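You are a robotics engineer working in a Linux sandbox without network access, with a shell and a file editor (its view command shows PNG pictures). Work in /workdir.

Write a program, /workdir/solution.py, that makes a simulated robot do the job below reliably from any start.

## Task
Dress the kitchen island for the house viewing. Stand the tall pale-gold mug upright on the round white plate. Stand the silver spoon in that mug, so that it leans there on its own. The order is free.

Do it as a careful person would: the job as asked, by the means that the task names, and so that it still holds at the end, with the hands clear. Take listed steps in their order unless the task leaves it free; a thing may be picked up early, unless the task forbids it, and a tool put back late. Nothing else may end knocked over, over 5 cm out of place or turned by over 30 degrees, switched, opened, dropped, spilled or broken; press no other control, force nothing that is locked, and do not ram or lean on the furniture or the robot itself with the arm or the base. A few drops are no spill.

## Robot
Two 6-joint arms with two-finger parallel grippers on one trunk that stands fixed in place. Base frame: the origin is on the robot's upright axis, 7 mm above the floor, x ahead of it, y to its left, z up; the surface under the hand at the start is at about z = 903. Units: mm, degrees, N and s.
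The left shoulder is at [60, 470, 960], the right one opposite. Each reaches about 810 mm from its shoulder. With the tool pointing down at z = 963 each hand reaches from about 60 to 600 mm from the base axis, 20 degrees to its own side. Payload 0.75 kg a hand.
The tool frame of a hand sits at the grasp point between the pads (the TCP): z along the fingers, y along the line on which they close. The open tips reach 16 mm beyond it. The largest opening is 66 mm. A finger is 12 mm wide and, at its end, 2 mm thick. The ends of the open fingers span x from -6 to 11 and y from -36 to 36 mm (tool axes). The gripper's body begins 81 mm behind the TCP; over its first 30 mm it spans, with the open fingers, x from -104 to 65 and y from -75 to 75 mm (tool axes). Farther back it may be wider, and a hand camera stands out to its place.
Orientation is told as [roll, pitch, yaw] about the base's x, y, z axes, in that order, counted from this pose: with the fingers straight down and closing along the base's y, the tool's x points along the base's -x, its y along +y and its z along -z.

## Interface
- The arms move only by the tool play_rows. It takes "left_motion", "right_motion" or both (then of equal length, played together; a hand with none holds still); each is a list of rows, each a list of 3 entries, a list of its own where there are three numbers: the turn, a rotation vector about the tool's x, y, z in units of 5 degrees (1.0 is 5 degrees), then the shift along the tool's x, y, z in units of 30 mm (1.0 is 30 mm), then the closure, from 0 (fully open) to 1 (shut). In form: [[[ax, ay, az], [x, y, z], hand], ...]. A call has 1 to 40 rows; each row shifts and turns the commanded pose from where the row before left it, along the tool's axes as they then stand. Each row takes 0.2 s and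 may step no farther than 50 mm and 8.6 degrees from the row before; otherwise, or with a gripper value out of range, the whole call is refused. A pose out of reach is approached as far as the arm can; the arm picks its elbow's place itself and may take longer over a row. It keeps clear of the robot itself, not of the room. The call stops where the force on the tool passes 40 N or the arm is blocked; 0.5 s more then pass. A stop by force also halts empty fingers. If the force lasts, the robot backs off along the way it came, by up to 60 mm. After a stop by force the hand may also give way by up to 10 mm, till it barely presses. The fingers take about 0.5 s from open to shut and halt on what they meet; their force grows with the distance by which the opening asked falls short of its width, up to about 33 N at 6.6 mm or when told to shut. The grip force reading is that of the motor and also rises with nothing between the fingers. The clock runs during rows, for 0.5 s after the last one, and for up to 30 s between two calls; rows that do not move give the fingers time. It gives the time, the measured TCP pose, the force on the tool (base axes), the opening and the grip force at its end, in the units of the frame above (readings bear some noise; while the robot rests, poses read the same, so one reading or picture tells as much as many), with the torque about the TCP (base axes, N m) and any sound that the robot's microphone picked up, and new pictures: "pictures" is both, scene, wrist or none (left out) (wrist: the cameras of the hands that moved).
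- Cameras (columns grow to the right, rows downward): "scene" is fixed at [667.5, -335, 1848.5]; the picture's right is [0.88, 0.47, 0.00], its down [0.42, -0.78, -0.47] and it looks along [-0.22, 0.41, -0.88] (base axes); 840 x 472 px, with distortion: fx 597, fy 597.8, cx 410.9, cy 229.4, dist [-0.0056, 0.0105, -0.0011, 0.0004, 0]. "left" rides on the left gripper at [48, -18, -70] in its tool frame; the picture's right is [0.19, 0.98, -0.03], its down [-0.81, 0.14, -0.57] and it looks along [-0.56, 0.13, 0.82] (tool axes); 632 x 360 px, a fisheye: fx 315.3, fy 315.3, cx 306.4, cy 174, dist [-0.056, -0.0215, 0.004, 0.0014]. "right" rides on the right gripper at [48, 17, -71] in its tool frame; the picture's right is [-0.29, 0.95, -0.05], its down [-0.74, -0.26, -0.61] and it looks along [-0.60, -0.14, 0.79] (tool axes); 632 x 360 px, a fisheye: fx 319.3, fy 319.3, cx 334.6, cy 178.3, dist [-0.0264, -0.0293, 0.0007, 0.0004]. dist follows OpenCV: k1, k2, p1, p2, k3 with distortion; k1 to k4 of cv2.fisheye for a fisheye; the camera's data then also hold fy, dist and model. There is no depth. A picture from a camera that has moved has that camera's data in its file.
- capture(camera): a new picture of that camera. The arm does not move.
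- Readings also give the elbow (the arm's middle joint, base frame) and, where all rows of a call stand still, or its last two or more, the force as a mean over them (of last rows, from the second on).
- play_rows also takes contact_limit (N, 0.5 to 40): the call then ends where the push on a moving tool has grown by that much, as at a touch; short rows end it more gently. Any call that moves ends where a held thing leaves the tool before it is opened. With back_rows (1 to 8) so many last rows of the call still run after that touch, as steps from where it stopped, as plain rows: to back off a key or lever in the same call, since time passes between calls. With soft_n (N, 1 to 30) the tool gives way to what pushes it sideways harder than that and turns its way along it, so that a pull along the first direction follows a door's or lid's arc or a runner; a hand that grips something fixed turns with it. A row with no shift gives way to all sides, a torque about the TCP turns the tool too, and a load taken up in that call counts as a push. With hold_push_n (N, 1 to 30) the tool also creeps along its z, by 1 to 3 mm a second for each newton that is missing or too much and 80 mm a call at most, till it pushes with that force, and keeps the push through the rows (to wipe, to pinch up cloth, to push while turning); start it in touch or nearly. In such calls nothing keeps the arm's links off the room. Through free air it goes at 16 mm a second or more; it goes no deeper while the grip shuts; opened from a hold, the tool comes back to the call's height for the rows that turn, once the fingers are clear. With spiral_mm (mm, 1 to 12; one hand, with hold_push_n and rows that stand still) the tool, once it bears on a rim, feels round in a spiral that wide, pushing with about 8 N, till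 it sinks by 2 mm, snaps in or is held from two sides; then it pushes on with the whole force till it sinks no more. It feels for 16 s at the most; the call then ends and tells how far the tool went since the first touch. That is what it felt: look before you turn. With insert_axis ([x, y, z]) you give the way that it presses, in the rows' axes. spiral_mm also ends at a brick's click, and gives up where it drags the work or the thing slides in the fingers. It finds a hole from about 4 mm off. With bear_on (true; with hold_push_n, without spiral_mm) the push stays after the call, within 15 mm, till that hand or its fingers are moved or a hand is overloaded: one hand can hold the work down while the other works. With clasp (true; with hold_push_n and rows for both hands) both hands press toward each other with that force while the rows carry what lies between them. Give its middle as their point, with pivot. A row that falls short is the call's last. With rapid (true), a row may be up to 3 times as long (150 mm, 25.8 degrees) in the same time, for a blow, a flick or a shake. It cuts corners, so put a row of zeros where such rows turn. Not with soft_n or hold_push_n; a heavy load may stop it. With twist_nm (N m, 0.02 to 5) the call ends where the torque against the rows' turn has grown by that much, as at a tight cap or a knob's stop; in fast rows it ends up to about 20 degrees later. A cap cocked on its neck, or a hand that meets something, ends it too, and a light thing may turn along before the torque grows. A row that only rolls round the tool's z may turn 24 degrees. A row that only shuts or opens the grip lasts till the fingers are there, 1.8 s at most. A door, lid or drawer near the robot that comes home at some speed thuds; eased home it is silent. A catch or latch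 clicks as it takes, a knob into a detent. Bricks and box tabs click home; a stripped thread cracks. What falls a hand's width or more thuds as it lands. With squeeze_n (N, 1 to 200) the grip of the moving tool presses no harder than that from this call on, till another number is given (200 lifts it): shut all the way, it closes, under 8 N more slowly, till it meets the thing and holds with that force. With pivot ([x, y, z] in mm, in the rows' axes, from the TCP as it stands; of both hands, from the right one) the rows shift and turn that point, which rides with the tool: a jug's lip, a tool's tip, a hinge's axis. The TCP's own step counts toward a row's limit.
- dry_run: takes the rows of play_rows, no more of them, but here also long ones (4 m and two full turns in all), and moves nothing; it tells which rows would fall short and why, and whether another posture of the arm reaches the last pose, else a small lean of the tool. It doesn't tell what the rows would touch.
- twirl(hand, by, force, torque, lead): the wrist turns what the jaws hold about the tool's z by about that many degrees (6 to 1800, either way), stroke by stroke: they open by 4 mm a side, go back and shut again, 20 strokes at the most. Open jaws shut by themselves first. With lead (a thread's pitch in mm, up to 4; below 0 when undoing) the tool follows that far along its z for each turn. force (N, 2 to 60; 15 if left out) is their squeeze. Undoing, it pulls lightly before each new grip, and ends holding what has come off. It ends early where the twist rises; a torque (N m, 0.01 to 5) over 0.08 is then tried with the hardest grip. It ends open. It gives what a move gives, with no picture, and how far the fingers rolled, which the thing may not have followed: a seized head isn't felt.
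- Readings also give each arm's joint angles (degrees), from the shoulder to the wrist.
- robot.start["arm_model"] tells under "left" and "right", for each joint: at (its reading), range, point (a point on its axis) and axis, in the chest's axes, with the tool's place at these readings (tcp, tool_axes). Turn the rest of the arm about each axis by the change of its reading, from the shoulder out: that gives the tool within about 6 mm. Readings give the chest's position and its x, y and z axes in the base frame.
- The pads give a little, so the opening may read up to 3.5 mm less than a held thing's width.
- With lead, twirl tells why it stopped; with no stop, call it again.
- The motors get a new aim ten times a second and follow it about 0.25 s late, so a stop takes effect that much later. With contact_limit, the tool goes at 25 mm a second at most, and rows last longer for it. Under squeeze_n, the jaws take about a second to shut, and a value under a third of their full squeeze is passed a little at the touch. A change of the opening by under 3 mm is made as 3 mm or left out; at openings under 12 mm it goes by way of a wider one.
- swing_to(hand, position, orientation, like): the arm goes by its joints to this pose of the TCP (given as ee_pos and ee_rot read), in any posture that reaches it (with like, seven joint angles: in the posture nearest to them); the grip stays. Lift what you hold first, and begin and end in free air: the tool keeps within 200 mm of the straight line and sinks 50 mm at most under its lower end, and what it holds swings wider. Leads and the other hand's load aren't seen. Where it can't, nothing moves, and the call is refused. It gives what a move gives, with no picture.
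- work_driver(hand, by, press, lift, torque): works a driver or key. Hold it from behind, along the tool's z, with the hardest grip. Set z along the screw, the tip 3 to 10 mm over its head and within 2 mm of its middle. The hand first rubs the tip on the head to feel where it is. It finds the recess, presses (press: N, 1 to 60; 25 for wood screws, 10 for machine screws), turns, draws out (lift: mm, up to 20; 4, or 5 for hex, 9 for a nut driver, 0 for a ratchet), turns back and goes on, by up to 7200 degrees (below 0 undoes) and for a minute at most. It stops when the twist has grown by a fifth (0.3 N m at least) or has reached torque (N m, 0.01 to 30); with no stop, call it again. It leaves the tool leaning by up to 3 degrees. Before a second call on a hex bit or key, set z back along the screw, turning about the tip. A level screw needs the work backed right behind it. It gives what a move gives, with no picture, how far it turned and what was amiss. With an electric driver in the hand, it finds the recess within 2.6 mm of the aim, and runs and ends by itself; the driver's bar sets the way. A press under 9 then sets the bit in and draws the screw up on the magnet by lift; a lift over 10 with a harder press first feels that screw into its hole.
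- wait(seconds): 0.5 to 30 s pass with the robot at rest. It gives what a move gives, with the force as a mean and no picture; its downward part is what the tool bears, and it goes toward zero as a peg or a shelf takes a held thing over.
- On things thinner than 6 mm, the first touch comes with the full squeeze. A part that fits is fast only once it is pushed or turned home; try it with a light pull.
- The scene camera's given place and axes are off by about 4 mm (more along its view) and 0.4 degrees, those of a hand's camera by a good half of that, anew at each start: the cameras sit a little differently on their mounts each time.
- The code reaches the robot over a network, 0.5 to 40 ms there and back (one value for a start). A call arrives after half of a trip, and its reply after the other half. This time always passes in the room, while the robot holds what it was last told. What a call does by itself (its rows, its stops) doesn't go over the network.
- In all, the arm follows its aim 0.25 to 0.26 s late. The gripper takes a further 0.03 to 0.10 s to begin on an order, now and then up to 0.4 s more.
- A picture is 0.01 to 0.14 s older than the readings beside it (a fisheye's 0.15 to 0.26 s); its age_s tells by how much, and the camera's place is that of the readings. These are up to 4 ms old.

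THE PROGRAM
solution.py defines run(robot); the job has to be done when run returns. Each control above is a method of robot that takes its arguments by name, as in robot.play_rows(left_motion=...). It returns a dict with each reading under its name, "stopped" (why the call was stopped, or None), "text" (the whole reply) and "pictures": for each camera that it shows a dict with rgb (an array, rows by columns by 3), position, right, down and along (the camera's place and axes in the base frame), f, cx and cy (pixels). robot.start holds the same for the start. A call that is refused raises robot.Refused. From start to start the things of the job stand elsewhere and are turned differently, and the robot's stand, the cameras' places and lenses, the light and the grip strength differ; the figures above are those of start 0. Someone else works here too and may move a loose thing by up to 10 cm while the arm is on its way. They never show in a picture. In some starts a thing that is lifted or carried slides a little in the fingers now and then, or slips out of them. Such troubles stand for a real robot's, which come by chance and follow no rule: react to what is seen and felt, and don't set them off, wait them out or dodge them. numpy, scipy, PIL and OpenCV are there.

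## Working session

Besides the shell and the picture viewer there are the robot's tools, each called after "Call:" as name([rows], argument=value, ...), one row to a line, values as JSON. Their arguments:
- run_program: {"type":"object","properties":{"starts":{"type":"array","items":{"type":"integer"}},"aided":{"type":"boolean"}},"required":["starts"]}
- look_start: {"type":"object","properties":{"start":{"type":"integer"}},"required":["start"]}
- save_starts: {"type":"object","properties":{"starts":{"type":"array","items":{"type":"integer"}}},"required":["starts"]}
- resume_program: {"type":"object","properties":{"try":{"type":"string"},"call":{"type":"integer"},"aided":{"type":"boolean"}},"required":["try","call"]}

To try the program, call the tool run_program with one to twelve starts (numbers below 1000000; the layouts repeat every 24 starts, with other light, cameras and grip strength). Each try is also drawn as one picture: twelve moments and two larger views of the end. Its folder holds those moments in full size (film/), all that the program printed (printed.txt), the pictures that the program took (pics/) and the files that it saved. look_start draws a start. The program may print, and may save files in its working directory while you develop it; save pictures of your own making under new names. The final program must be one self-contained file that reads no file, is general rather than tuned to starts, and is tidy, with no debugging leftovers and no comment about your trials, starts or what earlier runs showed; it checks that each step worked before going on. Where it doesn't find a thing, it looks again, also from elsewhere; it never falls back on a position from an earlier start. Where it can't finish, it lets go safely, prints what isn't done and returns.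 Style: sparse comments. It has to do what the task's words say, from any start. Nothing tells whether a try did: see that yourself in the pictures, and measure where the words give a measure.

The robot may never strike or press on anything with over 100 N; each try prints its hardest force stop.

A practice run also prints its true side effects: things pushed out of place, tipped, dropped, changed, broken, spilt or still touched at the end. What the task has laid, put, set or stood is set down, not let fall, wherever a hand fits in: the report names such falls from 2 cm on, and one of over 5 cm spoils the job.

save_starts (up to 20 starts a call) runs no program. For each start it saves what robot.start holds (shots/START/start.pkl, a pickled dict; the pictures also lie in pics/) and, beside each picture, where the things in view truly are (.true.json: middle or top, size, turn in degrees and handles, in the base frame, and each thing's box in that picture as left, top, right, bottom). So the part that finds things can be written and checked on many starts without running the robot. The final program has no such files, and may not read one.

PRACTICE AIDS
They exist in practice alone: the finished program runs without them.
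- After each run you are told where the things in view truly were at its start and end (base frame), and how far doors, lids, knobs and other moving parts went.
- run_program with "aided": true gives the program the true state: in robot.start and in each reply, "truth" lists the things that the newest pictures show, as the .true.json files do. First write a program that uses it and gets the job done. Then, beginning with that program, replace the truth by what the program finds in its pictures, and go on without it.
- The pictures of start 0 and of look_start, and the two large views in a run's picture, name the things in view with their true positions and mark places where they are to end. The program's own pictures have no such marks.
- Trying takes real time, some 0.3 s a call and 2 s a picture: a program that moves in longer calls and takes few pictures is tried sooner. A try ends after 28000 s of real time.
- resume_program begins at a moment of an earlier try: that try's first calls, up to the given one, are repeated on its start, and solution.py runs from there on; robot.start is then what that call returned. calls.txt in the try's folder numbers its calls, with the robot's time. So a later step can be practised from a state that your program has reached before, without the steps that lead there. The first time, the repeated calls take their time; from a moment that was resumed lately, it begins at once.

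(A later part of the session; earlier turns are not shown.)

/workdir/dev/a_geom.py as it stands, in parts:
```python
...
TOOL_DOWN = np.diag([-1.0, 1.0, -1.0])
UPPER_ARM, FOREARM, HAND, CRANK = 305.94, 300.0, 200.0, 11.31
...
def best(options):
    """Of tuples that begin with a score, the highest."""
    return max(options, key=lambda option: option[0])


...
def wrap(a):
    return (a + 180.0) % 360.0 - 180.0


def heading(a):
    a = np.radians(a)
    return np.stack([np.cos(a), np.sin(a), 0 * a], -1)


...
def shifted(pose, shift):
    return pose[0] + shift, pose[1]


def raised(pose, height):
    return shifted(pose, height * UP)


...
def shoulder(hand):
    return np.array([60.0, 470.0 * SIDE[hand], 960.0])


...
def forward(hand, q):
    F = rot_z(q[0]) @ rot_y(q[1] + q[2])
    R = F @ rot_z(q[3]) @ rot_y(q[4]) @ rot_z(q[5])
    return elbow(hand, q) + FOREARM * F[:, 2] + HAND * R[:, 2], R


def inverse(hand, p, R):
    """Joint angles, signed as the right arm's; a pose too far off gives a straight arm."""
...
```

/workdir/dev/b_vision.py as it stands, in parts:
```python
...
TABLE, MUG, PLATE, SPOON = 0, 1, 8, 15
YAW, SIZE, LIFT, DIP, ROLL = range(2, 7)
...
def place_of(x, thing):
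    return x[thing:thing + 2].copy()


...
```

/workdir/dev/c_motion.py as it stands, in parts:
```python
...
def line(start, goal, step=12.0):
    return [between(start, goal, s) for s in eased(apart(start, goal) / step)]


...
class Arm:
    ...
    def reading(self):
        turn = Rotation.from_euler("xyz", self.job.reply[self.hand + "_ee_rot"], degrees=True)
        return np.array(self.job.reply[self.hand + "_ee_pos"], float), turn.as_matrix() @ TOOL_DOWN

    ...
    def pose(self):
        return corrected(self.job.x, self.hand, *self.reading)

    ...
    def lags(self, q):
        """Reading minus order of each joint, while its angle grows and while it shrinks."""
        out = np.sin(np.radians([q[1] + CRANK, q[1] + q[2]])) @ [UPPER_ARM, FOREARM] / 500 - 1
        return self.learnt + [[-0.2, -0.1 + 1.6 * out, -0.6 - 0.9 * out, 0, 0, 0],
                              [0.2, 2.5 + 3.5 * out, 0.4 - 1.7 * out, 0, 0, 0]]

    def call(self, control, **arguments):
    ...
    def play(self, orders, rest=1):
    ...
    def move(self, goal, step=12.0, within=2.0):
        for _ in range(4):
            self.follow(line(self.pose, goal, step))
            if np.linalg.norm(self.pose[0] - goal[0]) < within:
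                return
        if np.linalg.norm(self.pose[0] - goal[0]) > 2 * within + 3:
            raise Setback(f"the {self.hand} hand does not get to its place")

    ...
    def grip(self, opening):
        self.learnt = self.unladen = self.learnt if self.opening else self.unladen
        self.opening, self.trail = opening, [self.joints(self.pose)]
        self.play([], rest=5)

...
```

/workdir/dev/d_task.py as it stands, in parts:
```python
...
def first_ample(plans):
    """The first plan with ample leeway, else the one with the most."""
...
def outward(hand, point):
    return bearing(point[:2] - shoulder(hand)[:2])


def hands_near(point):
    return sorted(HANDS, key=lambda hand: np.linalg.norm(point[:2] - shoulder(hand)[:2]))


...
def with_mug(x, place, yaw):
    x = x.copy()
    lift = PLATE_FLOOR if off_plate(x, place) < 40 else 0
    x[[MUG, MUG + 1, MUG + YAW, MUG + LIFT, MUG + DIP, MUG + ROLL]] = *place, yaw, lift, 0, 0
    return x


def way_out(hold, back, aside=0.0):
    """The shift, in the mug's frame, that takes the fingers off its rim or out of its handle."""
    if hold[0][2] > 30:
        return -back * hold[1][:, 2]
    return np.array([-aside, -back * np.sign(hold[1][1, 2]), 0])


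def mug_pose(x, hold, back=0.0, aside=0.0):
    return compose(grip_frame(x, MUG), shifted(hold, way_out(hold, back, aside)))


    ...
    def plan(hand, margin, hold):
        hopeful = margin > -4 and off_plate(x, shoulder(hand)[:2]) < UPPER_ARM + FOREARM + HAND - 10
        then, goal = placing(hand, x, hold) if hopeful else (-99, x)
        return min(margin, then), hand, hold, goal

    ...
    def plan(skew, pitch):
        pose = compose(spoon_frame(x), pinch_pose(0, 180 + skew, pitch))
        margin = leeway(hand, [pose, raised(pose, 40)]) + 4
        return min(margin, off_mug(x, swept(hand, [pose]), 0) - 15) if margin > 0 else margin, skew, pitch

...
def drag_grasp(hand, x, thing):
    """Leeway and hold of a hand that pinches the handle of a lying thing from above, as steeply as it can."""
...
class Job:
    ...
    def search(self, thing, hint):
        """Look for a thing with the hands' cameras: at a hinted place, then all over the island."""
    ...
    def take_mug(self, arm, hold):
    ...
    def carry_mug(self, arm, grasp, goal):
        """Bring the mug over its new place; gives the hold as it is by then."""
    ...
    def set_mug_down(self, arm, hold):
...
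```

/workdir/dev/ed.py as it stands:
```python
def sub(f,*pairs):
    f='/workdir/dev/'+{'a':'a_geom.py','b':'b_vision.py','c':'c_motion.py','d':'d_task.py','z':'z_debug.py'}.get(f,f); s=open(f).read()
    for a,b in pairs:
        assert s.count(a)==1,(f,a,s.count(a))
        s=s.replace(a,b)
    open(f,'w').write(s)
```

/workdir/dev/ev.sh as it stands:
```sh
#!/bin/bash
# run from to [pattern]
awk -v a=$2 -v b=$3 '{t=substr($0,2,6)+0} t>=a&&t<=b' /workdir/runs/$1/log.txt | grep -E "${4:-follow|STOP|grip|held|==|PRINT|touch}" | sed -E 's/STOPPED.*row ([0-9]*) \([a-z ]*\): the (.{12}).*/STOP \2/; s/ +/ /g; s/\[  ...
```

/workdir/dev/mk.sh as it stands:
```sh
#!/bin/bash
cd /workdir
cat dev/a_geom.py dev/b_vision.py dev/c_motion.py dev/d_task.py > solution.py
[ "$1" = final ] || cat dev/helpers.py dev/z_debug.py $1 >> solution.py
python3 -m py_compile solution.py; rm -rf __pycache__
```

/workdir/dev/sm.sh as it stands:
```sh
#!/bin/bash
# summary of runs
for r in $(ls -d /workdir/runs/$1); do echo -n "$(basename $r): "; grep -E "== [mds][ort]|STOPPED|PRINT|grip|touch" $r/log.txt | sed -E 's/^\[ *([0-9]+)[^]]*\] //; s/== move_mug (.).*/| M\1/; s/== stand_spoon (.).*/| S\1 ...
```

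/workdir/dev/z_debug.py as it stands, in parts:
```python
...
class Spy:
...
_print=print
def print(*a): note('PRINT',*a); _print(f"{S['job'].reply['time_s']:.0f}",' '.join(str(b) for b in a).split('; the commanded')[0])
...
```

```bash
cd /workdir && grep -h STOPPED runs/04*/log.txt | sed -E 's/^\[[^]]*\]//; s/[0-9.]+/N/g' | sort | uniq -c | sort -rn | head; grep -n -A1 STOPPED runs/048_start103/log.txt | cut -c1-420; sed -n 140,156p runs/048_start103/calls.txt | cut -c1-200
```

```text
    126  STOPPED stopped in row N (left hand): the force on the tool passed its limit at N N (the readings are from after the stop); the commanded pose is now the measured one
     80  STOPPED stopped in row N (right hand): the force on the tool passed its limit at N N (the readings are from after the stop); the commanded pose is now the measured one
      8  STOPPED stopped in row N (right hand): the held thing left the tool; the commanded pose is now the measured one
      1  STOPPED stopped in row N (right hand): the arm was blocked; the commanded pose is now the measured one
      1  STOPPED stopped in row N (left hand): the held thing left the tool; the commanded pose is now the measured one
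207:[ 498.7 #143] STOPPED stopped in row 8 (left hand): the force on the tool passed its limit at 40 N (the readings are from after the stop); the commanded pose is now the measured one
208-[ 506.6 #144] follow left 4 [ 662.6  152.6 1037.5] miss [ 2.5 -0.1 -2.3] [-1.2  0.   0. ] F [ 16.6 -11.4 -16.7] w 11.3 q [-34  34  66  61  31 -83] L [13. 22. 10.  5.] mug[ 671   93 1012] y89 t1 z932 spoon[ 692   60 1040] y147 t82 z939
209:[ 506.6 #145] STOPPED stopped in row 4 (left hand): the force on the tool passed its limit at 40 N (the readings are from after the stop); the commanded pose is now the measured one
210-[ 509.2 #146] follow left 3 [ 662.6  152.6 1033.5] miss [ 1.5  0.9 -1.5] [-0.3  0.4  0.2] F [ 26.  -19.1 -10.7] w 11.3 q [-34  34  66  61  31 -82] L [13. 22. 10.  5.] mug[ 670   95 1008] y89 t0 z929 spoon[ 691   62 1035] y144 t82 z934
211:[ 509.2 #147] STOPPED stopped in row 3 (left hand): the force on the tool passed its limit at 40 N (the readings are from after the stop); the commanded pose is now the measured one
212-[ 511.9 #148] follow left 3 [ 662.6  152.6 1029.5] miss [2.  0.7 3.1] [-0.5 -0.3  0.3] F [ 14.4 -10.8  -1.6] w 11.3 q [-34  34  66  62  31 -84] L [13. 22. 10.  5.] mug[ 671   95 1010] y89 t1 z930 spoon[ 692   62 1036] y142 t82 z936
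140 498.7 s play_rows
141 498.7 s capture
142 498.8 s capture
143 504.9 s play_rows
144 506.6 s play_rows
145 507.8 s play_rows
146 509.2 s play_rows
147 510.2 s play_rows
148 511.9 s play_rows
149 513.5 s play_rows
150 514.9 s play_rows
151 516.2 s play_rows
152 517.5 s play_rows
153 519.3 s play_rows
154 524.4 s play_rows
155 532.0 s play_rows
156 539.5 s play_rows
```

```bash
cd /workdir && dev/ev.sh 048_start103 0 700 'follow left' | grep -E '\[270 690|477 172|w 6[56]' | cut -c1-150; cat dev/t20.py
```

```text
[2 #3] l [270 690 1150.] miss [-0 -0 1] [0 0 -0] F [7 11 10] w 66 q [48 -14 88 -3 96 23] L [-1 -1 -3 -2.]
[36 #8] l [335 249 1120] miss [-2 -3 -10] [1 0 -0] F [-7 4 -6] w 66 q [-42 -19 104 5 65 -9] L [6 3 2 3.]
[49 #10] l [338 222 1008] miss [0 4 -4] [1 0 0] F [0 0 4] w 66 q [-69 -4 131 79 64 -120] L [9 4 3 4.]
[62 #14] l [392 239 1005] miss [2 0 3] [-0 -0 0] F [-9 7 -0] w 66 q [-56 -4 129 81 54 -122] L [11 5 0 -1.]
[63 #16] l [430 256 1006] miss [0 0 1] [-0 -0 -0] F [-10 7 -1] w 66 q [-48 -3 127 84 46 -119] L [11 5 0 -2.]
[109 #39] l [270 690 1150.] miss [1 -0 7] [1 -1 0] F [-3 -6 -10] w 65 q [49 -15 88 -4 95 23] L [4 7 0 -5.]
[128 #43] l [340 223 1116] miss [-3 -1 -6] [1 0 -0] F [-2 2 0] w 65 q [-43 -15 101 4 65 -7] L [8 9 2 -3.]
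[140 #45] l [270 690 1150.] miss [1 0 6] [0 -1 -0] F [-7 -10 -14] w 65 q [49 -14 88 -4 96 23] L [3 7 -1 -8.]
[155 #48] l [223 279 1202] miss [-2 -0 -3] [1 0 0] F [5 -4 8] w 65 q [-63 -38 104 17 78 -24] L [5 11 2 -7.]
[192 #57] l [270 690 1150.] miss [-0 3 2] [0 -1 -0] F [-6 -10 -13] w 65 q [50 -14 88 -5 95 24] L [2 9 2 -7.]
[212 #61] l [340 224 1115] miss [-4 4 8] [0 -1 0] F [3 -1 7] w 65 q [-43 -17 101 4 65 -8] L [-6 -6 3 -6.]
[223 #63] l [270 690 1150.] miss [5 3 -3] [-0 -1 -0] F [-3 -4 -5] w 65 q [49 -13 88 -5 95 23] L [3 -1 2 -7.]
[260 #69] l [223 279 1201] miss [0 -1 -5] [2 0 0] F [5 -6 12] w 65 q [-62 -38 104 17 79 -23] L [9 10 1 -8.]
[436 #119] l [270 690 1150.] miss [-0 1 4] [0 -2 0] F [-4 -8 -10] w 65 q [50 -15 88 -5 95 23] L [1 6 2 -5.]
[455 #123] l [340 225 1113] miss [-0 0 -7] [1 0 0] F [-4 2 0] w 65 q [-43 -15 102 4 64 -8] L [7 9 4 -3.]
[466 #125] l [338 187 1004] miss [2 7 -5] [0 0 1] F [0 0 5] w 65 q [-71 2 124 78 67 -121] L [10 10 7 -1.]
[476 #128] l [393 202 1003] miss [0 1 2] [0 -0 0] F [-3 3 -6] w 65 q [-60 1 123 79 57 -121] L [10 10 6 -2.]
[478 #130] l [431 220 1004] miss [0 0 -2] [0 -0 0] F [-10 11 1] w 65 q [-53 2 121 82 51 -120] L [12 11 7 0.]
[532 #155] l [270 690 1150.] miss [1 0 -12] [-2 -3 -2] F [4 2 -5] w 66 q [52 -14 91 -9 94 27] L [1 -5 9 13.]
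[550 #159] l [477 172 1121] miss [-11 -10 15] [-1 -1 -2] F [-16 11 -13] w 66 q [-37 9 69 1 69 -4] L [-14 -13 10 15.]
[564 #162] l [270 690 1150.] miss [-5 2 -16] [-3 -0 -0] F [10 10 8] w 66 q [52 -13 91 -7 96 25] L [-9 -5 25 22.]
[571 #164] l [469 171 1121] miss [-5 -3 10] [-0 -1 0] F [-12 11 -8] w 66 q [-38 9 69 3 70 -6] L [-17 -8 21 16.]
[584 #167] l [270 690 1150.] miss [-2 5 -7] [-2 -1 -0] F [9 10 8] w 66 q [51 -13 89 -7 96 25] L [-14 -2 30 21.]
[591 #169] l [469 171 1121] miss [-1 0 5] [0 -0 1] F [-12 11 -9] w 66 q [-37 9 70 3 69 -6] L [-18 -4 28 18.]
[605 #172] l [270 690 1150.] miss [-3 3 -2] [-1 -2 -0] F [8 10 8] w 66 q [51 -14 89 -7 96 25] L [-19 -5 30 21.]
[611 #174] l [469 171 1121] miss [-4 -7 1] [0 -0 0] F [-14 12 -10] w 66 q [-38 10 69 3 70 -6] L [-15 -3 25 12.]
[625 #177] l [270 690 1150.] miss [-2 4 -2] [-1 -2 -0] F [9 9 9] w 66 q [51 -14 89 -6 95 25] L [-15 -3 30 16.]
import re,sys,glob,numpy as np
def arr(s): return np.array(s.replace('[',' ').replace(']',' ').split(),float)
for r in sorted(sum([glob.glob('runs/'+a) for a in sys.argv[1:]],[])):
    out=[]; step=''; st=0
    for l in open(r+'/log.txt'):
        if '== ' in l: step=l.split('== ')[1][:4]; st=0
        if step!='move': continue
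        g=re.search(r'grip \w+ ([\d.]+) ',l); mm=re.search(r'mug(\[.*?\])',l)
        if g:
            if float(g[1])==0: st=1
            elif st: st=3; m0=arr(mm[1]) if mm else 0
        m=re.search(r'follow (\w+) .* miss (\[.*?\]) .* q (\[.*?\])',l)
        if m:
            if st==1: out.append(f"{m[1][0]}{arr(m[3])[2]:.0f} lift{arr(m[2])[2]:.0f}"); st=2
            if st==3: out[-1]+=f" out{q[2]:.0f}:{arr(m[2])[2]:+.0f} d{np.linalg.norm(arr(mm[1])-m0) if mm else -1:.0f}"; st=0
            q=arr(m[3])
    if out: print(r[5:],' | '.join(out))
```

```bash
cd /workdir && cat dev/x10.py | head -50; cat > dev/x11.py <<'EOF'

def run(robot):
    j=Job(Spy(robot)); S['job']=j; arm=j.arms['left']; arm.opening=0
    def q(): return inverse('left',*arm.reading)
    def show(tag):
        _print(tag,'p',arm.reading[0],'lag',wrap(q()-inverse('left',*arm.order)),'F',j.reply['left_wrist_force'])
    def raw(dq,n=12):
        o=inverse('left',*arm.order)
        try: arm.play([forward('left',o+np.array(dq)*s) for s in np.linspace(0,1,n+1)[1:]])
        except Setback as e: _print('   ',str(e)[:70])
    def band(tag):
        raw([0,-7,0,0,0,0],16); show(tag+' q2 shrinks'); raw([0,7,0,0,0,0],16); show(tag+' q2 grows')
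        raw([0,0,-4,0,0,0],16); show(tag+' q3 shrinks'); raw([0,0,4,0,0,0],16); show(tag+' q3 grows')
    goal=raised(arm.reading,70)
    turn=Rotation.from_matrix(goal[1]@TOOL_DOWN).as_euler('xyz',degrees=True)
    arm.call('swing_to',hand='left',position=goal[0].tolist(),orientation=turn.tolist(),like=j.reply['left_joint angles']); arm.order=goal
    show('swung'); band('A')
    r=robot.dry_run(left_motion=[[[0,0,0],[0,0,0],1]]); _print(r['text'][:600])
    r=robot.dry_run(left_motion=[[[0,0,0],[0,0,20],1]]); _print(r['text'][:600])
    o=arm.order
    raw([0,-7,9,0,0,0],2); show('after jerk'); _print(j.reply['text'][:400])
    arm.play([],rest=5); show('rest')
    band('B')
EOF
dev/mk.sh dev/x11.py
```

```text
def _run(robot):
    j=Job(robot); S['job']=j
    def go(rows):
        r=robot.play_rows(left_motion=[[[0,0,0],[-d,0,0],0] for d in rows]); j.reply=r
        _print(r['time_s'],r['left_ee_pos'],r['stopped'],[l[:330] for l in r['text'].split('\n') if 'reach' in l or 'command' in l])
    go([1]*3+[-1]*3); go([1]*14+[-1]*14); go([1]*14); go([-1]*7); go([-1]*3)
```

Call:
resume_program(try="048_start103", call=142, aided=true)

```text
start 103: the program ran to its end; ended at 533 s after 15 calls; force stops 1, the hardest at 40 N; side effects: gold mug is still touched; picture: runs/049_start103/film.png
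truly, at the start (base frame, mm): latte mug middle [490.0, 200.0, 986.0], turned 93.0 degrees; side plate top [660.0, 70.0, 914.0], turned 95.0 degrees; spoon middle [513.0, -187.0, 916.0], turned 93.0 degrees; side plate middle [660.0, 70.0, 918.0], turned 95.0 degrees
truly, at the end (base frame, mm): latte mug middle [659.0, 113.0, 998.0], turned 95.0 degrees; side plate top [666.0, 75.0, 914.0], turned 99.0 degrees; spoon middle [686.0, 79.0, 1018.0], turned 151.0 degrees; gold mug top [650.0, 101.0, 926.0], turned 95.0 degrees; side plate middle [666.0, 75.0, 918.0], turned 99.0 degrees
swung p [ 663.1  165.1 1090.4] lag [ 0.1  1.2  1.1 -0.2  0.6  0.7] F [-24.9, 19.4, -13.0]
    stopped in row 10 (left hand): the force on the tool passed its limit 
A q2 shrinks p [ 663.2  163.2 1089.8] lag [0. 0. 0. 0. 0. 0.] F [-1.7, 1.9, -1.5]
A q2 grows p [ 673.5  161.4 1025.3] lag [ 0.4 -1.2 -0.6 -0.2  0.3 -0.5] F [-22.1, 18.2, -0.4]
A q3 shrinks p [ 679.7  154.1 1032.7] lag [ 0.3  0.5 -0.5 -1.3  0.6  1.6] F [-27.9, 21.6, -11.1]
A q3 grows p [ 678.1  161.6 1019.5] lag [ 0.5  0.1 -1.8  0.2  0.3 -1.3] F [10.3, -4.9, 5.7]
every row is in reach
left hand would fall short: row 1 (row 1: the arm is stretched; short by 532.0 mm and 0.0 degrees; no clear posture reaches the last pose from here)
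after jerk p [ 652.8  171.9 1016.7] lag [ 0.1  1.3 -1.6 -0.2  0.2 -1.2] F [23.2, -17.3, 4.0]
time_s: 515.6
left_ee_pos: [652.8, 171.9, 1016.7]
left_ee_rot: [0.2, -55.2, 1.1]
left_wrist_force: [23.2, -17.3, 4.0]
left_wrist_torque: [0.0, -0.06, 0.24]
left_width: 11.5
left_finger_force: 21.7
left_joint angles: [35.2, 36.6, 0.0, 60.1, -44.9, 43.8, 58.4]
left_elbow: [245.0, 340.0, 1164.9]
right_ee_pos: [439.9, -54.8, 1093.7]
right_ee_rot: [-0.6, -40.1, 42.9]
right_wrist_force: [-0.4, 0.1, -0.5
rest p [ 652.3  172.2 1016.7] lag [ 0.1  1.2 -1.3 -0.1  0.1 -1.3] F [23.2, -16.6, 4.5]
B q2 shrinks p [ 643.3  178.6 1066.5] lag [ 0.1  2.9 -0.2 -0.6  0.4  0.9] F [26.2, -19.3, -1.3]
B q2 grows p [ 647.3  175.9 1032.1] lag [ 0.1 -1.1  0.1 -0.4  0.1  0.1] F [-20.2, 16.4, -4.0]
B q3 shrinks p [ 655.7  169.6 1046.9] lag [ 0.1  0.3 -0.2 -1.   0.6  1.2] F [-17.7, 13.7, -8.7]
B q3 grows p [ 652.2  176.6 1027. ] lag [ 0.4 -0.  -0.8  0.2 -0.1 -1.1] F [10.6, -4.4, 2.6]
```

```bash
cd /workdir && cat > dev/x11.py <<'EOF'

def run(robot):
    j=Job(Spy(robot)); S['job']=j; arm=j.arms['left']; arm.opening=0
    def q(): return inverse('left',*arm.reading)
    def show(tag):
        _print(tag,'p',arm.reading[0],'lag',wrap(q()-inverse('left',*arm.order)),'F',j.reply['left_wrist_force'])
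    def raw(dq,n=12):
        o=inverse('left',*arm.order)
        try: arm.play([forward('left',o+np.array(dq)*s) for s in np.linspace(0,1,n+1)[1:]])
        except Setback as e: _print('   ',str(e)[:70]); return True
    def band(tag):
        raw([0,-7,0,0,0,0],26); show(tag+' q2 shrinks'); raw([0,7,0,0,0,0],16); show(tag+' q2 grows')
        raw([0,0,-4,0,0,0],16); show(tag+' q3 shrinks'); raw([0,0,4,0,0,0],16); show(tag+' q3 grows')
    def swing(goal):
        turn=Rotation.from_matrix(goal[1]@TOOL_DOWN).as_euler('xyz',degrees=True); t=j.reply['time_s']
        try: arm.call('swing_to',hand='left',position=goal[0].tolist(),orientation=turn.tolist(),like=j.reply['left_joint angles']); arm.order=goal
        except Setback as e: _print('   swing',str(e)[:170])
        show(f"swung {j.reply['time_s']-t:.1f}")
    q0=q()
    swing(forward('left',q0+[0,-12,0,0,0,0]))
    raw([0,-14,20,0,0,0],38); show('back')
    band('A')
    for k in range(3):
        raw([0,14,-24,0,0,0],20); show('out')
        while not raw([0,-7,12,0,0,0],1) and k<9: raw([0,8,-15,0,0,0],10); k+=3
        show('after jerk'); arm.play([],rest=5); show('rest')
        if k%3: swing(forward('left',q()-[0,3.3,0.3,0,0,0]))
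        raw(np.r_[0,q0[1]-26-inverse('left',*arm.order)[1],q0[2]+20-inverse('left',*arm.order)[2],0,0,0],75); show('back')
        band('B')
EOF
dev/mk.sh dev/x11.py
```

```text
(no output)
```

Call:
resume_program(try="048_start103", call=142, aided=true)

```text
start 103: the program ran to its end; ended at 656 s after 39 calls; force stops 4, the hardest at 49 N; side effects: gold mug is still touched; picture: runs/050_start103/film.png
truly, at the start (base frame, mm): latte mug middle [490.0, 200.0, 986.0], turned 93.0 degrees; side plate top [660.0, 70.0, 914.0], turned 95.0 degrees; spoon middle [513.0, -187.0, 916.0], turned 93.0 degrees; side plate middle [660.0, 70.0, 918.0], turned 95.0 degrees
truly, at the end (base frame, mm): latte mug middle [586.0, 155.0, 1122.0], turned 93.0 degrees; side plate top [666.0, 75.0, 914.0], turned 99.0 degrees; spoon middle [600.0, 123.0, 1141.0], turned 146.0 degrees; gold mug top [584.0, 146.0, 1048.0], turned 93.0 degrees; side plate middle [666.0, 75.0, 918.0], turned 99.0 degrees
 0.6  0.  -0.3] F [-23.2, 15.4, -7.6]
    stopped in row 2 (left hand): the force on the tool passed its limit a
after jerk p [ 646.7  173.4 1022.3] lag [0. 0. 0. 0. 0. 0.] F [-19.7, 14.7, -1.3]
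rest p [ 646.8  173.3 1022.3] lag [-0.   0.1 -0.1  0.   0.1 -0. ] F [-18.9, 12.3, 0.3]
back p [ 583.7  219.5 1137.7] lag [-0.   2.7  0.4  0.7  0.3  0.2] F [19.9, -14.8, -0.8]
B q2 shrinks p [ 560.4  234.6 1207. ] lag [-0.2  2.3  0.8  0.8  0.2  0.3] F [13.0, -8.4, -3.9]
B q2 grows p [ 575.4  223.9 1163.8] lag [-0.2 -0.1  0.9  1.6 -0.  -0.8] F [-2.6, 3.9, -2.3]
B q3 shrinks p [ 578.8  222.5 1186.3] lag [-0.1 -0.   1.8  1.2  0.2 -0. ] F [-14.0, 9.9, -11.4]
B q3 grows p [ 576.2  224.5 1163.3] lag [-0.1  0.   0.7  1.3  0.  -0.5] F [3.0, -2.9, 2.9]
out p [ 637.   180.8 1203.9] lag [-0.1  0.2  1.1  0.7  0.3  0.6] F [-17.2, 13.4, -12.2]
    stopped in row 2 (left hand): the force on the tool passed its limit a
after jerk p [ 623.   190.3 1138.9] lag [0. 0. 0. 0. 0. 0.] F [-12.8, 10.8, -8.6]
rest p [ 623.   190.3 1138.9] lag [0. 0. 0. 0. 0. 0.] F [-10.1, 8.1, -6.4]
swung 0.8 p [ 622.7  190.5 1137.3] lag [-0.   3.3  0.4 -0.2  0.1  0.7] F [19.1, -13.5, 0.5]
back p [ 581.8  218.7 1129.1] lag [ 0.   2.8  1.3 -0.3 -0.3  0.7] F [19.8, -15.3, -0.7]
B q2 shrinks p [ 561.2  235.3 1197.1] lag [ 0.2  2.6  1.2 -1.1  0.   1.6] F [10.7, -9.2, -5.8]
B q2 grows p [ 573.9  224.9 1156.5] lag [ 0.1 -0.2  1.5 -0.6 -0.4  1.3] F [2.2, -2.4, 4.0]
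B q3 shrinks p [ 577.9  222.4 1179.2] lag [ 0.1  0.   2.3 -1.  -0.1  1.6] F [-15.8, 12.5, -12.9]
B q3 grows p [ 574.9  224.3 1155.6] lag [ 0.1  0.1  1.2 -0.7 -0.2  1.1] F [2.5, -4.1, 2.8]
out p [ 635.7  181.1 1192.7] lag [ 0.   0.   2.5 -0.5  0.   1. ] F [-19.5, 17.3, -13.1]
    stopped in row 2 (left hand): the force on the tool passed its limit a
after jerk p [ 627.2  186.9 1141.7] lag [0. 0. 0. 0. 0. 0.] F [-11.9, 9.2, -9.3]
rest p [ 627.2  186.9 1141.6] lag [ 0.  0.  0.  0. -0. -0.] F [-14.6, 10.4, -7.9]
swung 0.7 p [ 626.9  187.  1139.5] lag [ 0.   3.3  0.4 -0.5  0.2  1.3] F [20.0, -14.7, 0.1]
back p [ 584.5  217.3 1126.9] lag [-0.2  3.8 -0.1 -0.3  0.8  0.8] F [20.4, -13.6, -1.8]
B q2 shrinks p [ 563.3  232.1 1194.8] lag [-0.2  3.6  0.3 -0.4  0.8  1.2] F [15.6, -11.9, -0.7]
B q2 grows p [ 574.9  221.2 1149. ] lag [-0.4  0.9  0.8 -0.2  0.7  0.7] F [-6.0, 1.4, -2.2]
B q3 shrinks p [ 580.3  219.  1173.2] lag [-0.4  1.2  1.5  0.7  0.9  0.3] F [-13.4, 11.4, -10.3]
B q3 grows p [ 576.6  220.  1149.4] lag [-0.4  1.3  0.3 -0.1  0.9  0.6] F [3.1, -4.0, 3.2]
```

```bash
cd /workdir && head -12 runs/050_start103/printed.txt
```

```text
   swing stopped (left hand): the force on the tool passed its limit at 40 N (the readings are from after the stop); the commanded pose is now the measured one
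swung 1.4 p [ 661.7  164.7 1040.2] lag [0. 0. 0. 0. 0. 0.] F [-8.7, 6.3, -4.2]
back p [ 604.3  203.6 1029.9] lag [-0.1  1.6 -0.7 -0.  -0.3 -1.2] F [20.5, -15.1, -2.7]
A q2 shrinks p [ 592.4  213.4 1090.9] lag [-0.1  1.9  0.4  0.8  0.  -0.7] F [21.8, -12.8, -2.4]
A q2 grows p [ 598.6  207.9 1044.5] lag [-0.1 -0.7  0.6  0.5 -0.1 -0.6] F [-3.5, 1.9, -1.6]
A q3 shrinks p [ 605.8  203.  1067.7] lag [-0.1 -0.6  1.4  0.3  0.  -0.2] F [-17.5, 11.9, -8.7]
A q3 grows p [ 599.6  206.5 1045.5] lag [-0.1 -0.5  0.1  0.2 -0.2 -0.5] F [3.8, -1.7, 1.2]
out p [ 665.6  160.4 1068.2] lag [-0.2 -0.4  1.2  0.6  0.  -0.3] F [-23.2, 15.4, -7.6]
    stopped in row 2 (left hand): the force on the tool passed its limit a
after jerk p [ 646.7  173.4 1022.3] lag [0. 0. 0. 0. 0. 0.] F [-19.7, 14.7, -1.3]
rest p [ 646.8  173.3 1022.3] lag [-0.   0.1 -0.1  0.   0.1 -0. ] F [-18.9, 12.3, 0.3]
back p [ 583.7  219.5 1137.7] lag [-0.   2.7  0.4  0.7  0.3  0.2] F [19.9, -14.8, -0.8]
```

```bash
cd /workdir && cat > dev/t23.py <<'EOF'
import re,sys,glob,numpy as np
np.set_printoptions(precision=1,suppress=True,linewidth=200)
def arr(s): return np.array(s.replace('[',' ').replace(']',' ').split(),float)
for r in sorted(sum([glob.glob('runs/'+a) for a in sys.argv[1:]],[])):
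  for h in ('left','right'):
    ev=[]
    try: L=open(r+'/log.txt').readlines()
    except OSError: continue
    for l in L:
        if 'STOPPED' in l and h in l: ev.append('S' if 'force' in l else 'X')
        m=re.search(r'follow '+h+r' \d+ \[ ?270\. +-?690\. +1150\.\] miss (\[.*?\]) (\[.*?\]) .* L (\[.*?\])',l)
        if m: ev.append((arr(m[1]),arr(m[2]),arr(m[3])))
    if any(isinstance(e,str) for e in ev):
        print(r[5:],h[0],' '.join(e if isinstance(e,str) else f"({e[2][:2].mean():.0f},{e[2][2:].mean():.0f} z{e[0][2]:.0f} r{np.linalg.norm(e[1]):.0f})" for e in ev)[:260])
EOF
python3 dev/t23.py '04[2-8]*'
```

```text
042_start3 l S
045_start107 l X X X X X X
045_start107 r X S S S S S S S S S S S S S S S S X S S S X S X S S S S S S S S S S S S S X S S S S S S S S S S X
045_start109 l S
045_start110 r S S S S
045_start112 l S S S S S S S S S S S S S S S S S S
045_start112 r X S S S S S S S S
046_start107 l (-3,0 z1 r0) (2,-0 z9 r3) (-1,3 z13 r2) (1,-6 z3 r2) (4,-8 z4 r2) X (4,-8 z9 r2) (2,-12 z7 r2) (0,-5 z2 r2)
046_start107 r (6,2 z-6 r2) (2,0 z-0 r1) (2,-0 z-0 r1) (1,-1 z-4 r1) X (-0,4 z-5 r2) (-2,4 z-5 r1) (-3,3 z-0 r1)
046_start112 l (2,-6 z2 r0) (2,-4 z11 r2) (1,-0 z6 r2) X (6,-10 z6 r2) (3,-5 z1 r1)
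046_start112 r (8,2 z-7 r2) (2,2 z-2 r1) (2,1 z-5 r1) X (-4,-4 z-2 r1) (1,-4 z-5 r1) (10,-11 z-2 r1)
046_start116 r (6,2 z-6 r2) (2,-2 z-0 r1) S S S S S S S S S (-1,-14 z-0 r2) (-0,-16 z-3 r2) (4,-18 z-0 r2)
048_start103 l (-1,-2 z2 r0) (6,-2 z8 r2) (5,-4 z6 r2) (6,-2 z3 r2) (1,-2 z-4 r1) (4,-2 z4 r2) S S S (-2,11 z-13 r5) (-7,24 z-16 r4) (-8,26 z-8 r3) (-12,26 z-2 r3) (-9,23 z-2 r2)
```

```bash
cd /workdir && grep -nE '== drag|PRINT|state' runs/047_start103/log.txt | cut -c1-140; cat dev/vt.py | head -30; cat dev/p5.sh; cat dev/t5.py | head -80
```

```text
13:[  36.6 #9]    state lies True in False off 205.2
67:[ 125.6 #45]    state lies True in False off 183.9
161:[ 330.7 #104]    state lies False in True off 182.7
218:[ 445.4 #144]    state lies True in False off 3.6
220:[ 468.6 #147] == drag 15 right (array([5.2, 5.3, 7.4]), array([[-1. , -0. , -0.2],
234:[ 525.0 #159] PRINT Setback: the right hand does not get to its place
246:[ 584.3 #169]    state lies True in False off 3.1
247:[ 584.3 #169] == drag 15 left (array([ 2. ,  1. , 10.2]), array([[ 0.9, -0. , -0.5],
282:[ 680.3 #194]    state lies True in False off 3.0
354:[ 867.7 #246]    state lies False in True off 3.2
356:[ 892.1 #249] PRINT Done.
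import sys,pickle,json,time
sys.path.insert(0,'/workdir/dev')
exec(open('/workdir/dev/a_geom.py').read()+open('/workdir/dev/b_vision.py').read()+open('/workdir/dev/c_motion.py').read()+open('/workdir/dev/d_task.py').read())
exec(open('/workdir/dev/helpers.py').read())
from tools import tile
cd /workdir; OMP_NUM_THREADS=1 python3 dev/t5.py "$@" 2>&1 | cut -c1-330 | sed -E 's/ +/ /g; s/\[ /[/g; s/\], \[/>/g; s/\[\[/[/g; s/\]\]/]/g'
from vt import *
class Fake(Job):
    def __init__(s,t):
        s.belief=Belief(); s.belief.x[:22]=t; s.spoon_in=False; s.spoon_lies=True; s.out=[]
        places=np.array([place_of(s.x,th) for th in (MUG,PLATE,SPOON)]); s.ground=places.min(0)-[70,80],places.max(0)+[0,80]
    def take_arm(s,h): return h
    def move_mug(s,h,hold,goal):
        m=mug_leeway(h,s.x,hold,100)
        s.out.append(f'{h[0]}{np.degrees(np.arcsin(-hold[1][2,2])):.0f}:mug{np.int_(goal[1:4])}({m:.0f},{carry_leeway(h,s.x,goal,hold):.0f})e{[np.int_(inverse(h,*hover_pose(y,hold))[2:4]).tolist() for y in (s.x,goal)]}'); s.belief.x=goal
    def stand_spoon(s,h):
        m,skew,pitch=spoon_grasp(h,s.x); r=first_ample(erecting_routes(h,s.x,compose(spoon_frame(s.x),pinch_pose(0,180+skew,pitch)),pitch))
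        s.out.append(f'{h[0]}:spoon{np.int_((m,skew,pitch))}{np.int_([r[0],r[2]-outward(h,s.x[1:3]),r[3]])}e{[int(min(inverse(h,*p)[2] for p in P)) for P in (r[1][0],dipping_route(s.x,pinch_pose(0,180,pitch),r[2],r[3]))]}'); s.spoon_in=True; s.spoon_lies=False; s.low=r[0]
    def drag(s,th,h,hold,end):
        s.belief=s.belief.put(th,compose(end,inverted(hold)),1,1,1); s.out.append(f'{h[0]}:drag{NAMES[th]}{np.int_(s.x[th:th+3])}')
def lying(b,place,phi,side):
    R=rot_z(phi)@rot_y(84.7)@rot_z(63*side); s=b.x[MUG+SIZE]/100
    return b.put(MUG,(np.r_[place,b.x[TABLE]+36.5*s]+s*R@(GRIP[MUG]-76*UP),R),1,1,1).x
def go(n,kind=None,seed=None):
    j=Fake(truth(json.load(open(f'shots/{n}/pics/000_scene.true.json'))['things'])); t0=time.time(); j.low=9; ok=False
    if kind:
        g=np.random.default_rng(seed); th={'m':MUG,'f':MUG,'F':MUG,'s':SPOON,'S':SPOON,'p':PLATE}[kind]; x0=j.x.copy()
        while 1:
            a=g.uniform(0,360); x=x0.copy(); x[th:th+2]+=g.uniform(55,200 if kind=='S' else 100)*heading(a)[:2]; x[th+2]+=g.uniform(-1,1)*(180 if kind=='S' else 15)
            if kind in 'fF':
                phi=a+g.normal(0,15 if kind=='f' else 500); x=lying(j.belief,x[1:3]+90*heading(phi)[:2],phi,np.sign(np.cos(np.radians(phi))) if kind=='f' else g.choice([-1,1]))
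            F={t:footprint(x,t)[:,:2] for t in (MUG,PLATE,SPOON)}
            if F[th][:,0].mean()>385 and min(cKDTree(F[t]).query(F[th])[0].min() for t in F if t!=th)>12 and min(off_plate(x,F[t].mean(0)) for t in (MUG,SPOON))>105: break
        j.belief.x=x; j.out.append(f'{NAMES[th]}{np.int_(F[th].mean(0))}{int(wrap(phi if kind in "fF" else x[th+2]))}/{int(bearing(frame_of(x,th)[1][:,0]))}')
    try:
        for i in range(9):
            if j.spoon_in and on_plate(j.x): ok=True; break
            j.next_step()
    except Setback as e: j.out.append('IMPASSE')
    if kind is None or not ok or j.low<-2 or time.time()-t0>25: print(n,*j.out,round(time.time()-t0,1),flush=True)
    return ok
if __name__=='__main__':
  if len(sys.argv)>1:
    from multiprocessing import Pool
    for k in sys.argv[2]: print(k,np.mean(Pool(2).starmap(go,[(i%24,k,i) for i in range(int(sys.argv[1]))],1)))
  else:
    for n in range(24): go(n)
```

```bash
cd /workdir && X='s/ mug\[[^]]*\] y[^ ]* t[^ ]* z[^ ]*//' dev/ev.sh 047_start103 445 690 'follow|==|grip|PRINT' | cut -c1-170 | grep -v 1150; cat > dev/t24.py <<'EOF'
from t5 import *
V=pickle.load(open('runs/047_start103/views.pkl','rb'))
k=[i for i,v in enumerate(V) if v['by']=='expect']
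for i in k: print(i,V[i]['name'],V[i]['x'][SPOON:SPOON+3].round(),V[i]['x'][MUG:MUG+3].round())
EOF
OMP_NUM_THREADS=1 python3 dev/t24.py
```

```text
[445 #143] l [507 141 1120] miss [-3 -1 -0] [0 -0 -0] F [4 -4 8] w 66 q [-37 20 54 2 74 -4] L [3 -1 0 -3.]
[468 #147] == drag 15 right (array([5.2, 5.3, 7]), array([[-1 , -0 , -0],
[490 #150] r [464 28 1012] miss [-11 6 0] [-0 -0 0] F [-8 -12 -1] w 65 q [57 37 51 -20 58 -74] L [-8 5 15 8.]
[505 #153] r [497 48 957] miss [-7 -5 -26] [-3 2 0] F [-9 -13 -0] w 27 q [54 56 29 -17 65 -81] L [-2 8 13 4.] spoon[483 76 916] y145 t4 z906
[508 #154] r [497 48 957] miss [-4 -4 -0] [-1 0 0] F [-3 -4 -7] w 27 q [54 54 29 -18 64 -81] L [-9 -7 13 3.] spoon[483 76 916] y145 t4 z906
[511 #155] r [497 48 957] miss [-2 -6 -26] [-2 1 -0] F [-12 -17 -1] w 27 q [54 56 29 -18 64 -81] L [-2 -7 12 -2.] spoon[483 76 916] y145 t4 z906
[514 #156] r [497 48 957] miss [-2 -6 -18] [-2 1 -0] F [-0 -2 -7] w 27 q [54 56 28 -18 64 -81] L [1 -2 6 -16.] spoon[483 76 916] y145 t4 z906
[515 #157] grip right 28 27 0 spoon[483 76 916] y145 t4 z906
[525 #159] r [470 30 1040] miss [-18 -29 -112] [-14 9 0] F [19 27 2] w 27 q [55 53 31 -17 81 -85] L [-6 -15 13 -1.] spoon[483 76 916] y145 t4 z906
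[525 #159] PRINT Setback: the right hand does not get to its place
[525 #159] == survey
[584 #168] l [507 141 1120] miss [-0 2 -5] [1 0 0] F [-16 11 -11] w 66 q [-37 21 54 3 75 -4] L [5 -2 5 0.]
[584 #169] == drag 15 left (array([2 , 1 , 10]), array([[0.9, -0 , -0],
[600 #171] l [481 65 1021] miss [-0 2 -3] [0 0 0] F [-7 8 0] w 66 q [-47 28 61 12 65 -14] L [3 -3 9 5.]
[604 #173] l [507 54 960] miss [-0 2 -2] [0 0 0] F [-14 15 -2] w 28 q [-46 35 60 12 57 -16] L [4 -2 10 6.] spoon[483 76 916] y145 t4 z906
[607 #175] l [508 56 940] miss [1 -0 3] [-0 -0 0] F [3 -5 7] w 28 q [-45 36 61 10 55 -16] L [4 -2 6 5.] spoon[483 76 916] y145 t4 z906
[608 #176] l [508 56 936] miss [-0 0 -2] [-0 -0 -0] F [6 -5 6] w 28 q [-45 36 63 10 53 -16] L [4 -2 6 5.] spoon[483 76 916] y145 t4 z906
[610 #177] l [508 56 932] miss [-0 0 -2] [-0 0 -0] F [4 -5 6] w 28 q [-45 36 63 9 53 -16] L [4 -2 6 5.] spoon[483 76 916] y145 t4 z906
[612 #178] l [508 56 928] miss [0 -0 -0] [-0 0 -0] F [4 -5 6] w 28 q [-45 36 63 9 53 -16] L [4 -2 6 5.] spoon[483 76 916] y145 t4 z906
[614 #179] l [508 56 924] miss [0 0 0] [-0 0 -0] F [3 -4 5] w 28 q [-45 36 64 10 52 -16] L [4 -2 6 5.] spoon[483 76 916] y145 t4 z906
[615 #180] l [508 56 920] miss [0 0 2] [-0 -0 -0] F [7 -8 14] w 27 q [-45 36 64 10 52 -16] L [4 -2 6 5.] spoon[483 76 916] y145 t4 z906
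[616 #181] l [508 56 916] miss [1 -0 6] [-0 -0 -0] F [6 -7 16] w 27 q [-45 36 64 10 51 -16] L [4 -2 6 5.] spoon[483 76 916] y145 t4 z906
[618 #182] grip left 0 9 22 spoon[482 74 916] y143 t2 z906
[620 #183] l [509 54 927] miss [1 -0 -1] [-0 0 -0] F [7 -8 -3] w 9 q [-45 36 63 9 51 -16] L [4 0 6 3.] spoon[482 73 919] y145 t3 z905
[634 #185] l [430 136 927] miss [2 -2 4] [-0 -0 0] F [-17 8 0] w 2 q [-30 29 75 -32 76 112] L [2 -1 4 -1.] spoon[457 161 922] y52 t84 z893
[636 #186] grip left 28 28 0 spoon[448 169 916] y61 t2 z906
[643 #187] l [443 155 1033] miss [2 -2 3] [-0 -1 -0] F [-18 9 -9] w 28 q [-27 27 58 -31 93 106] L [4 -2 2 -3.] spoon[448 169 916] y61 t4 z906
[643 #187] == survey
[680 #193] l [506 141 1121] miss [-3 -0 -2] [1 -0 0] F [-6 3 -0] w 66 q [-37 21 54 3 75 -4] L [2 -3 5 3.]
[680 #194] == stand_spoon left
2 left [ 506. -126.   94.] [488. 179.  94.]
3 left [ 506. -125.   94.] [488. 182.  94.]
4 left [ 506. -125.   94.] [488. 182.  94.]
11 right [ 507. -124.   93.] [491. 142.  93.]
12 right [ 507. -124.   93.] [491. 142.  93.]
27 left [452. 227. 132.] [491. 142.  93.]
28 left [452. 228. 132.] [491. 143.  93.]
29 left [452. 228. 132.] [490. 143.  93.]
35 right [424. 112. 141.] [658.  71.  85.]
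38 left [425. 112. 146.] [658.  71.  88.]
39 left [425. 111. 146.] [658.  71.  88.]
43 left [477. 225.  62.] [658.  71.  88.]
44 left [476. 225.  63.] [658.  71.  88.]
```

```bash
cd /workdir && mkdir -p old/v27 && cp dev/[a-d]_*.py dev/z_debug.py old/v27/ && python3 - <<'EOF'
import sys; sys.path.insert(0,'dev')
from ed import sub
sub('d',('''    grasps = [(*drag_grasp(hand, x, thing), hand) for hand in hands_near(point)]
''','''    grasps = [(*drag_grasp(hand, x, thing), hand) for hand in hands_near(point)]
    needed = np.clip(best(grasps)[0] - 2, -1, 3)
'''),('''            if margin > -4:
                end''','''            if margin > needed:
                end'''),
('''    return first_ample(plan(*choice) for choice in product((90, 75, 62, 52, 45), (0, -20, 20, -40, 40, -65, 65), (1, -1)))
''','''    choices = product((90, 75, 62, 52, 45, 38), (0, -20, 20, -40, 40, -65, 65), (1, -1))
    return first_ample(plan(*choice) for choice in choices)
'''),
('''            place = place_of(held, MUG) + heading(outward(arm.hand, arm.pose[0]))[:2]
            goal = with_mug(held, place, held[MUG + YAW])
''','''            place, yaw, out = place_of(held, MUG), held[MUG + YAW], heading(outward(arm.hand, arm.pose[0]))
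            drawn_back = (wrist(*arm.pose) - wrist(*mug_pose(with_mug(held, place, yaw), hold))) @ out
            goal = with_mug(held, place + np.clip(drawn_back + 1, 0, 8) * out[:2], yaw)
'''),
('''    def set_mug_down(self, arm, hold):
''','''    def set_mug_down(self, arm, hold):
        """Gives how far above the expected height the hand has come to rest."""
'''),
('''        try:
            self.take_mug(arm, hold)
            self.set_mug_down(arm, self.carry_mug(arm, hold, goal))
''','''        height = 0
        try:
            self.take_mug(arm, hold)
            height = self.set_mug_down(arm, self.carry_mug(arm, hold, goal))
'''),
('way_out(hold, 110), dip=5)','way_out(hold, 110), dip=3 + max(height, 0))'))
sub('a',('''def forward(hand, q):''','''def wrist(p, R):
    return p - HAND * R[:, 2]


def forward(hand, q):'''),
('w = p - HAND * R[:, 2] - shoulder(hand)','w = wrist(p, R) - shoulder(hand)'),
('joints = [p - HAND * R[:, 2], elbow','joints = [wrist(p, R), elbow'))
sub('c',('''            self.order, self.astray = self.reading, not reply["stopped"]
''','''            q = inverse(self.hand, *self.reading)
            self.order, self.astray = forward(self.hand, q - [0.8, 0.2] @ self.lags(q)), not reply["stopped"]
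'''),
('''            strained = "force" in reason and inverse(self.hand, *self.order)[2] < 75
            raise (Strain if strained else Setback)(reason)
''','''            raise (Strain if "force" in reason and q[2] < 75 else Setback)(reason)
'''),
('''till something bears the hand."""''','''till something bears the hand; gives its height."""'''),
('''heights[-1] < -beyond:
                return
''','''heights[-1] < -beyond:
                break
        return heights[-1]
'''),
('''        """Open the fingers, then back off as far as the arm can."""
        with suppress(Setback):
            self.grip(max(opening, self.opening))
        route = line(raised(self.pose, -dip), shifted(self.pose, way_out), 8)
''','''        """Open the fingers, sink by dip so that nothing hangs on them, and back off as far as the arm can."""
        start = raised(self.pose, -dip)
        with suppress(Setback):
            self.grip(max(opening, self.opening))
            for share in (0, 0.2) if dip else ():
                self.move(shifted(start, share * way_out), 6, within=6)
        route = line(self.pose, shifted(start, way_out), 8)
'''))
EOF
dev/mk.sh; dev/p5.sh 24 FS
```

```text
0 mug[478 118]-78/-165 IMPASSE 0.3
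13 mug[573 706]82/-4 IMPASSE 0.6
17 mug[623 58]34/-53 IMPASSE 0.6
23 mug[555 188]15/-71 IMPASSE 0.5
F 0.8333333333333334
S 1.0
```

Call:
run_program(starts=[103,116,110,2], aided=true)

```text
start 103: the program ran to its end; ended at 480 s after 145 calls; force stops 0; side effects: none; picture: runs/051_start103/film.png
truly, at the start (base frame, mm): latte mug middle [490.0, 200.0, 986.0], turned 93.0 degrees; side plate top [660.0, 70.0, 914.0], turned 95.0 degrees; spoon middle [513.0, -187.0, 916.0], turned 93.0 degrees; side plate middle [660.0, 70.0, 918.0], turned 95.0 degrees
truly, at the end (base frame, mm): latte mug middle [666.0, 89.0, 993.0], turned 82.0 degrees; side plate top [660.0, 70.0, 914.0], turned 95.0 degrees; spoon middle [640.0, 57.0, 1018.0], turned 35.0 degrees; gold mug top [663.0, 71.0, 921.0], turned 82.0 degrees
truly, parts that move: middle island unit drawer slides from 0 (shut) to 475 (open) mm: 0 at the start, 0 to 0 on the way, 0 at the end
69 Setback: the mug is not where it was
480 Done.
t 480.3 calls 145 views 33

start 116: the program ran to its end; ended at 430 s after 144 calls; force stops 0; side effects: none; picture: runs/051_start116/film.png
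truly, at the start (base frame, mm): latte mug middle [495.0, 87.0, 993.0], turned 91.0 degrees; side plate top [679.0, -88.0, 924.0], turned -14.0 degrees; spoon middle [502.0, -300.0, 927.0], turned 91.0 degrees; gold mug top [496.0, 70.0, 925.0], turned 91.0 degrees; side plate middle [679.0, -88.0, 928.0], turned -14.0 degrees
truly, at the end (base frame, mm): latte mug middle [668.0, -78.0, 1000.0], turned 144.0 degrees; side plate top [679.0, -88.0, 924.0], turned -14.0 degrees; spoon middle [702.0, -82.0, 1024.0], turned -164.0 degrees; gold mug top [682.0, -88.0, 931.0], turned 144.0 degrees
truly, parts that move: middle island unit drawer slides from 0 (shut) to 475 (open) mm: 0 at the start, 0 to 0 on the way, 0 at the end; near island unit drawer slides from 0 (shut) to 475 (open) mm: 0 at the start, 0 to 0 on the way, 0 at the end; far island unit drawer slides from 0 (shut) to 475 (open) mm: 0 at the start, 0 to 0 on the way, 0 at the end
430 Done.
t 429.6 calls 144 views 33

start 110: the program ran to its end; ended at 355 s after 100 calls; force stops 0; side effects: none; picture: runs/051_start110/film.png
truly, at the start (base frame, mm): latte mug middle [494.0, 173.0, 985.0], turned 89.0 degrees; side plate top [643.0, -38.0, 915.0], turned 180.0 degrees; spoon middle [488.0, -214.0, 918.0], turned 89.0 degrees; gold mug top [493.0, 156.0, 917.0], turned 89.0 degrees; side plate middle [643.0, -38.0, 919.0], turned 180.0 degrees
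truly, at the end (base frame, mm): latte mug middle [641.0, -19.0, 991.0], turned 72.0 degrees; side plate top [643.0, -38.0, 915.0], turned 180.0 degrees; spoon middle [655.0, -28.0, 1016.0], turned -161.0 degrees; gold mug top [635.0, -36.0, 922.0], turned 72.0 degrees
354 Done.
t 354.5 calls 100 views 21

start 2: the program ran to its end; ended at 885 s after 265 calls; force stops 0; side effects: none; picture: runs/051_start2/film.png
truly, at the start (base frame, mm): latte mug middle [550.0, -1.0, 980.0], turned 90.0 degrees; side plate top [709.0, -213.0, 914.0], turned 72.0 degrees; spoon middle [552.0, -387.0, 916.0], turned 90.0 degrees; gold mug top [550.0, -17.0, 914.0], turned 90.0 degrees; side plate middle [709.0, -213.0, 918.0], turned 72.0 degrees
truly, at the end (base frame, mm): latte mug middle [687.0, -196.0, 987.0], turned 106.0 degrees; side plate top [709.0, -213.0, 914.0], turned 72.0 degrees; spoon middle [688.0, -225.0, 1012.0], turned -94.0 degrees; gold mug top [692.0, -211.0, 921.0], turned 106.0 degrees
truly, parts that move: middle island unit drawer slides from 0 (shut) to 475 (open) mm: 0 at the start, 0 to 0 on the way, 0 at the end; near island unit drawer slides from 0 (shut) to 475 (open) mm: 0 at the start, 0 to 0 on the way, 0 at the end; far island unit drawer slides from 0 (shut) to 475 (open) mm: 0 at the start, 0 to 0 on the way, 0 at the end
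60 Setback: the mug is not where it was
631 Setback: stopped in row 18 (right hand): the held thing left the tool
885 Done.
t 885.2 calls 265 views 54
```

```bash
cd /workdir && dev/sm.sh '051*'; python3 dev/t20.py '051*'; dev/mk.sh final; grep -c truth solution.py; awk 'length>120' solution.py | wc -l; cp solution.py old/final_v28.py
```

```text
051_start103: | Ml t0 <the mug moved> | Ml t0 w10.6 touch 0.70273812258813 0.7 t0 | Sr touch 6.9817969599729395 7.0 w10.3 t0 | Ml t0 w10.3 touch -2.9735206628887454 -3.0 t0 <Done.> 
051_start110: | Ml t0 w9.7 touch -0.22311759387775965 -0.2 t0 | Sr touch -2.690948589580671 -2.7 w9.4 t0 <Done.> 
051_start116: | Ml t0 w9.8 touch -3.908639438274804 -3.9 t0 | Mr t0 w9.8 touch -4.110806001338233 -4.1 t0 | Sr touch 4.410335965352033 4.4 w9.4 t0 <Done.> 
051_start2: | Ml t85 <the mug moved> | Mr t85 w5.8 touch 0.6489542612985133 0.6 t0 | Ml t0 w9.6 touch -8.64972504914465 -8.6 t0 | Ml t0 w9.6 touch 0.3420180218356563 0.3 t0 | Mr t0 w9.3 touch 6.130033533603182 6.1 t0 | Sr touch 6.68068724266891 6.7 w9.0 STOP r held thing left the tool t0 <r held > | Sr touch 5.895507221451567 5.9 w9.0 t2 <Done.> 
051_start103 l113 lift-8 out118:-0 d0 | l113 lift-16 out71:+1 d0
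051_start110 l119 lift-12 out60:-6 d0
051_start116 l97 lift-13 out73:-1 d0 | r67 lift-5 out76:+0 d0
051_start2 r64 lift-11 out58:+2 d0 | l54 lift-14 out68:-2 d1 | l68 lift-13 out66:-5 d0 | r78 lift-5 out72:-3 d0
0
0
```

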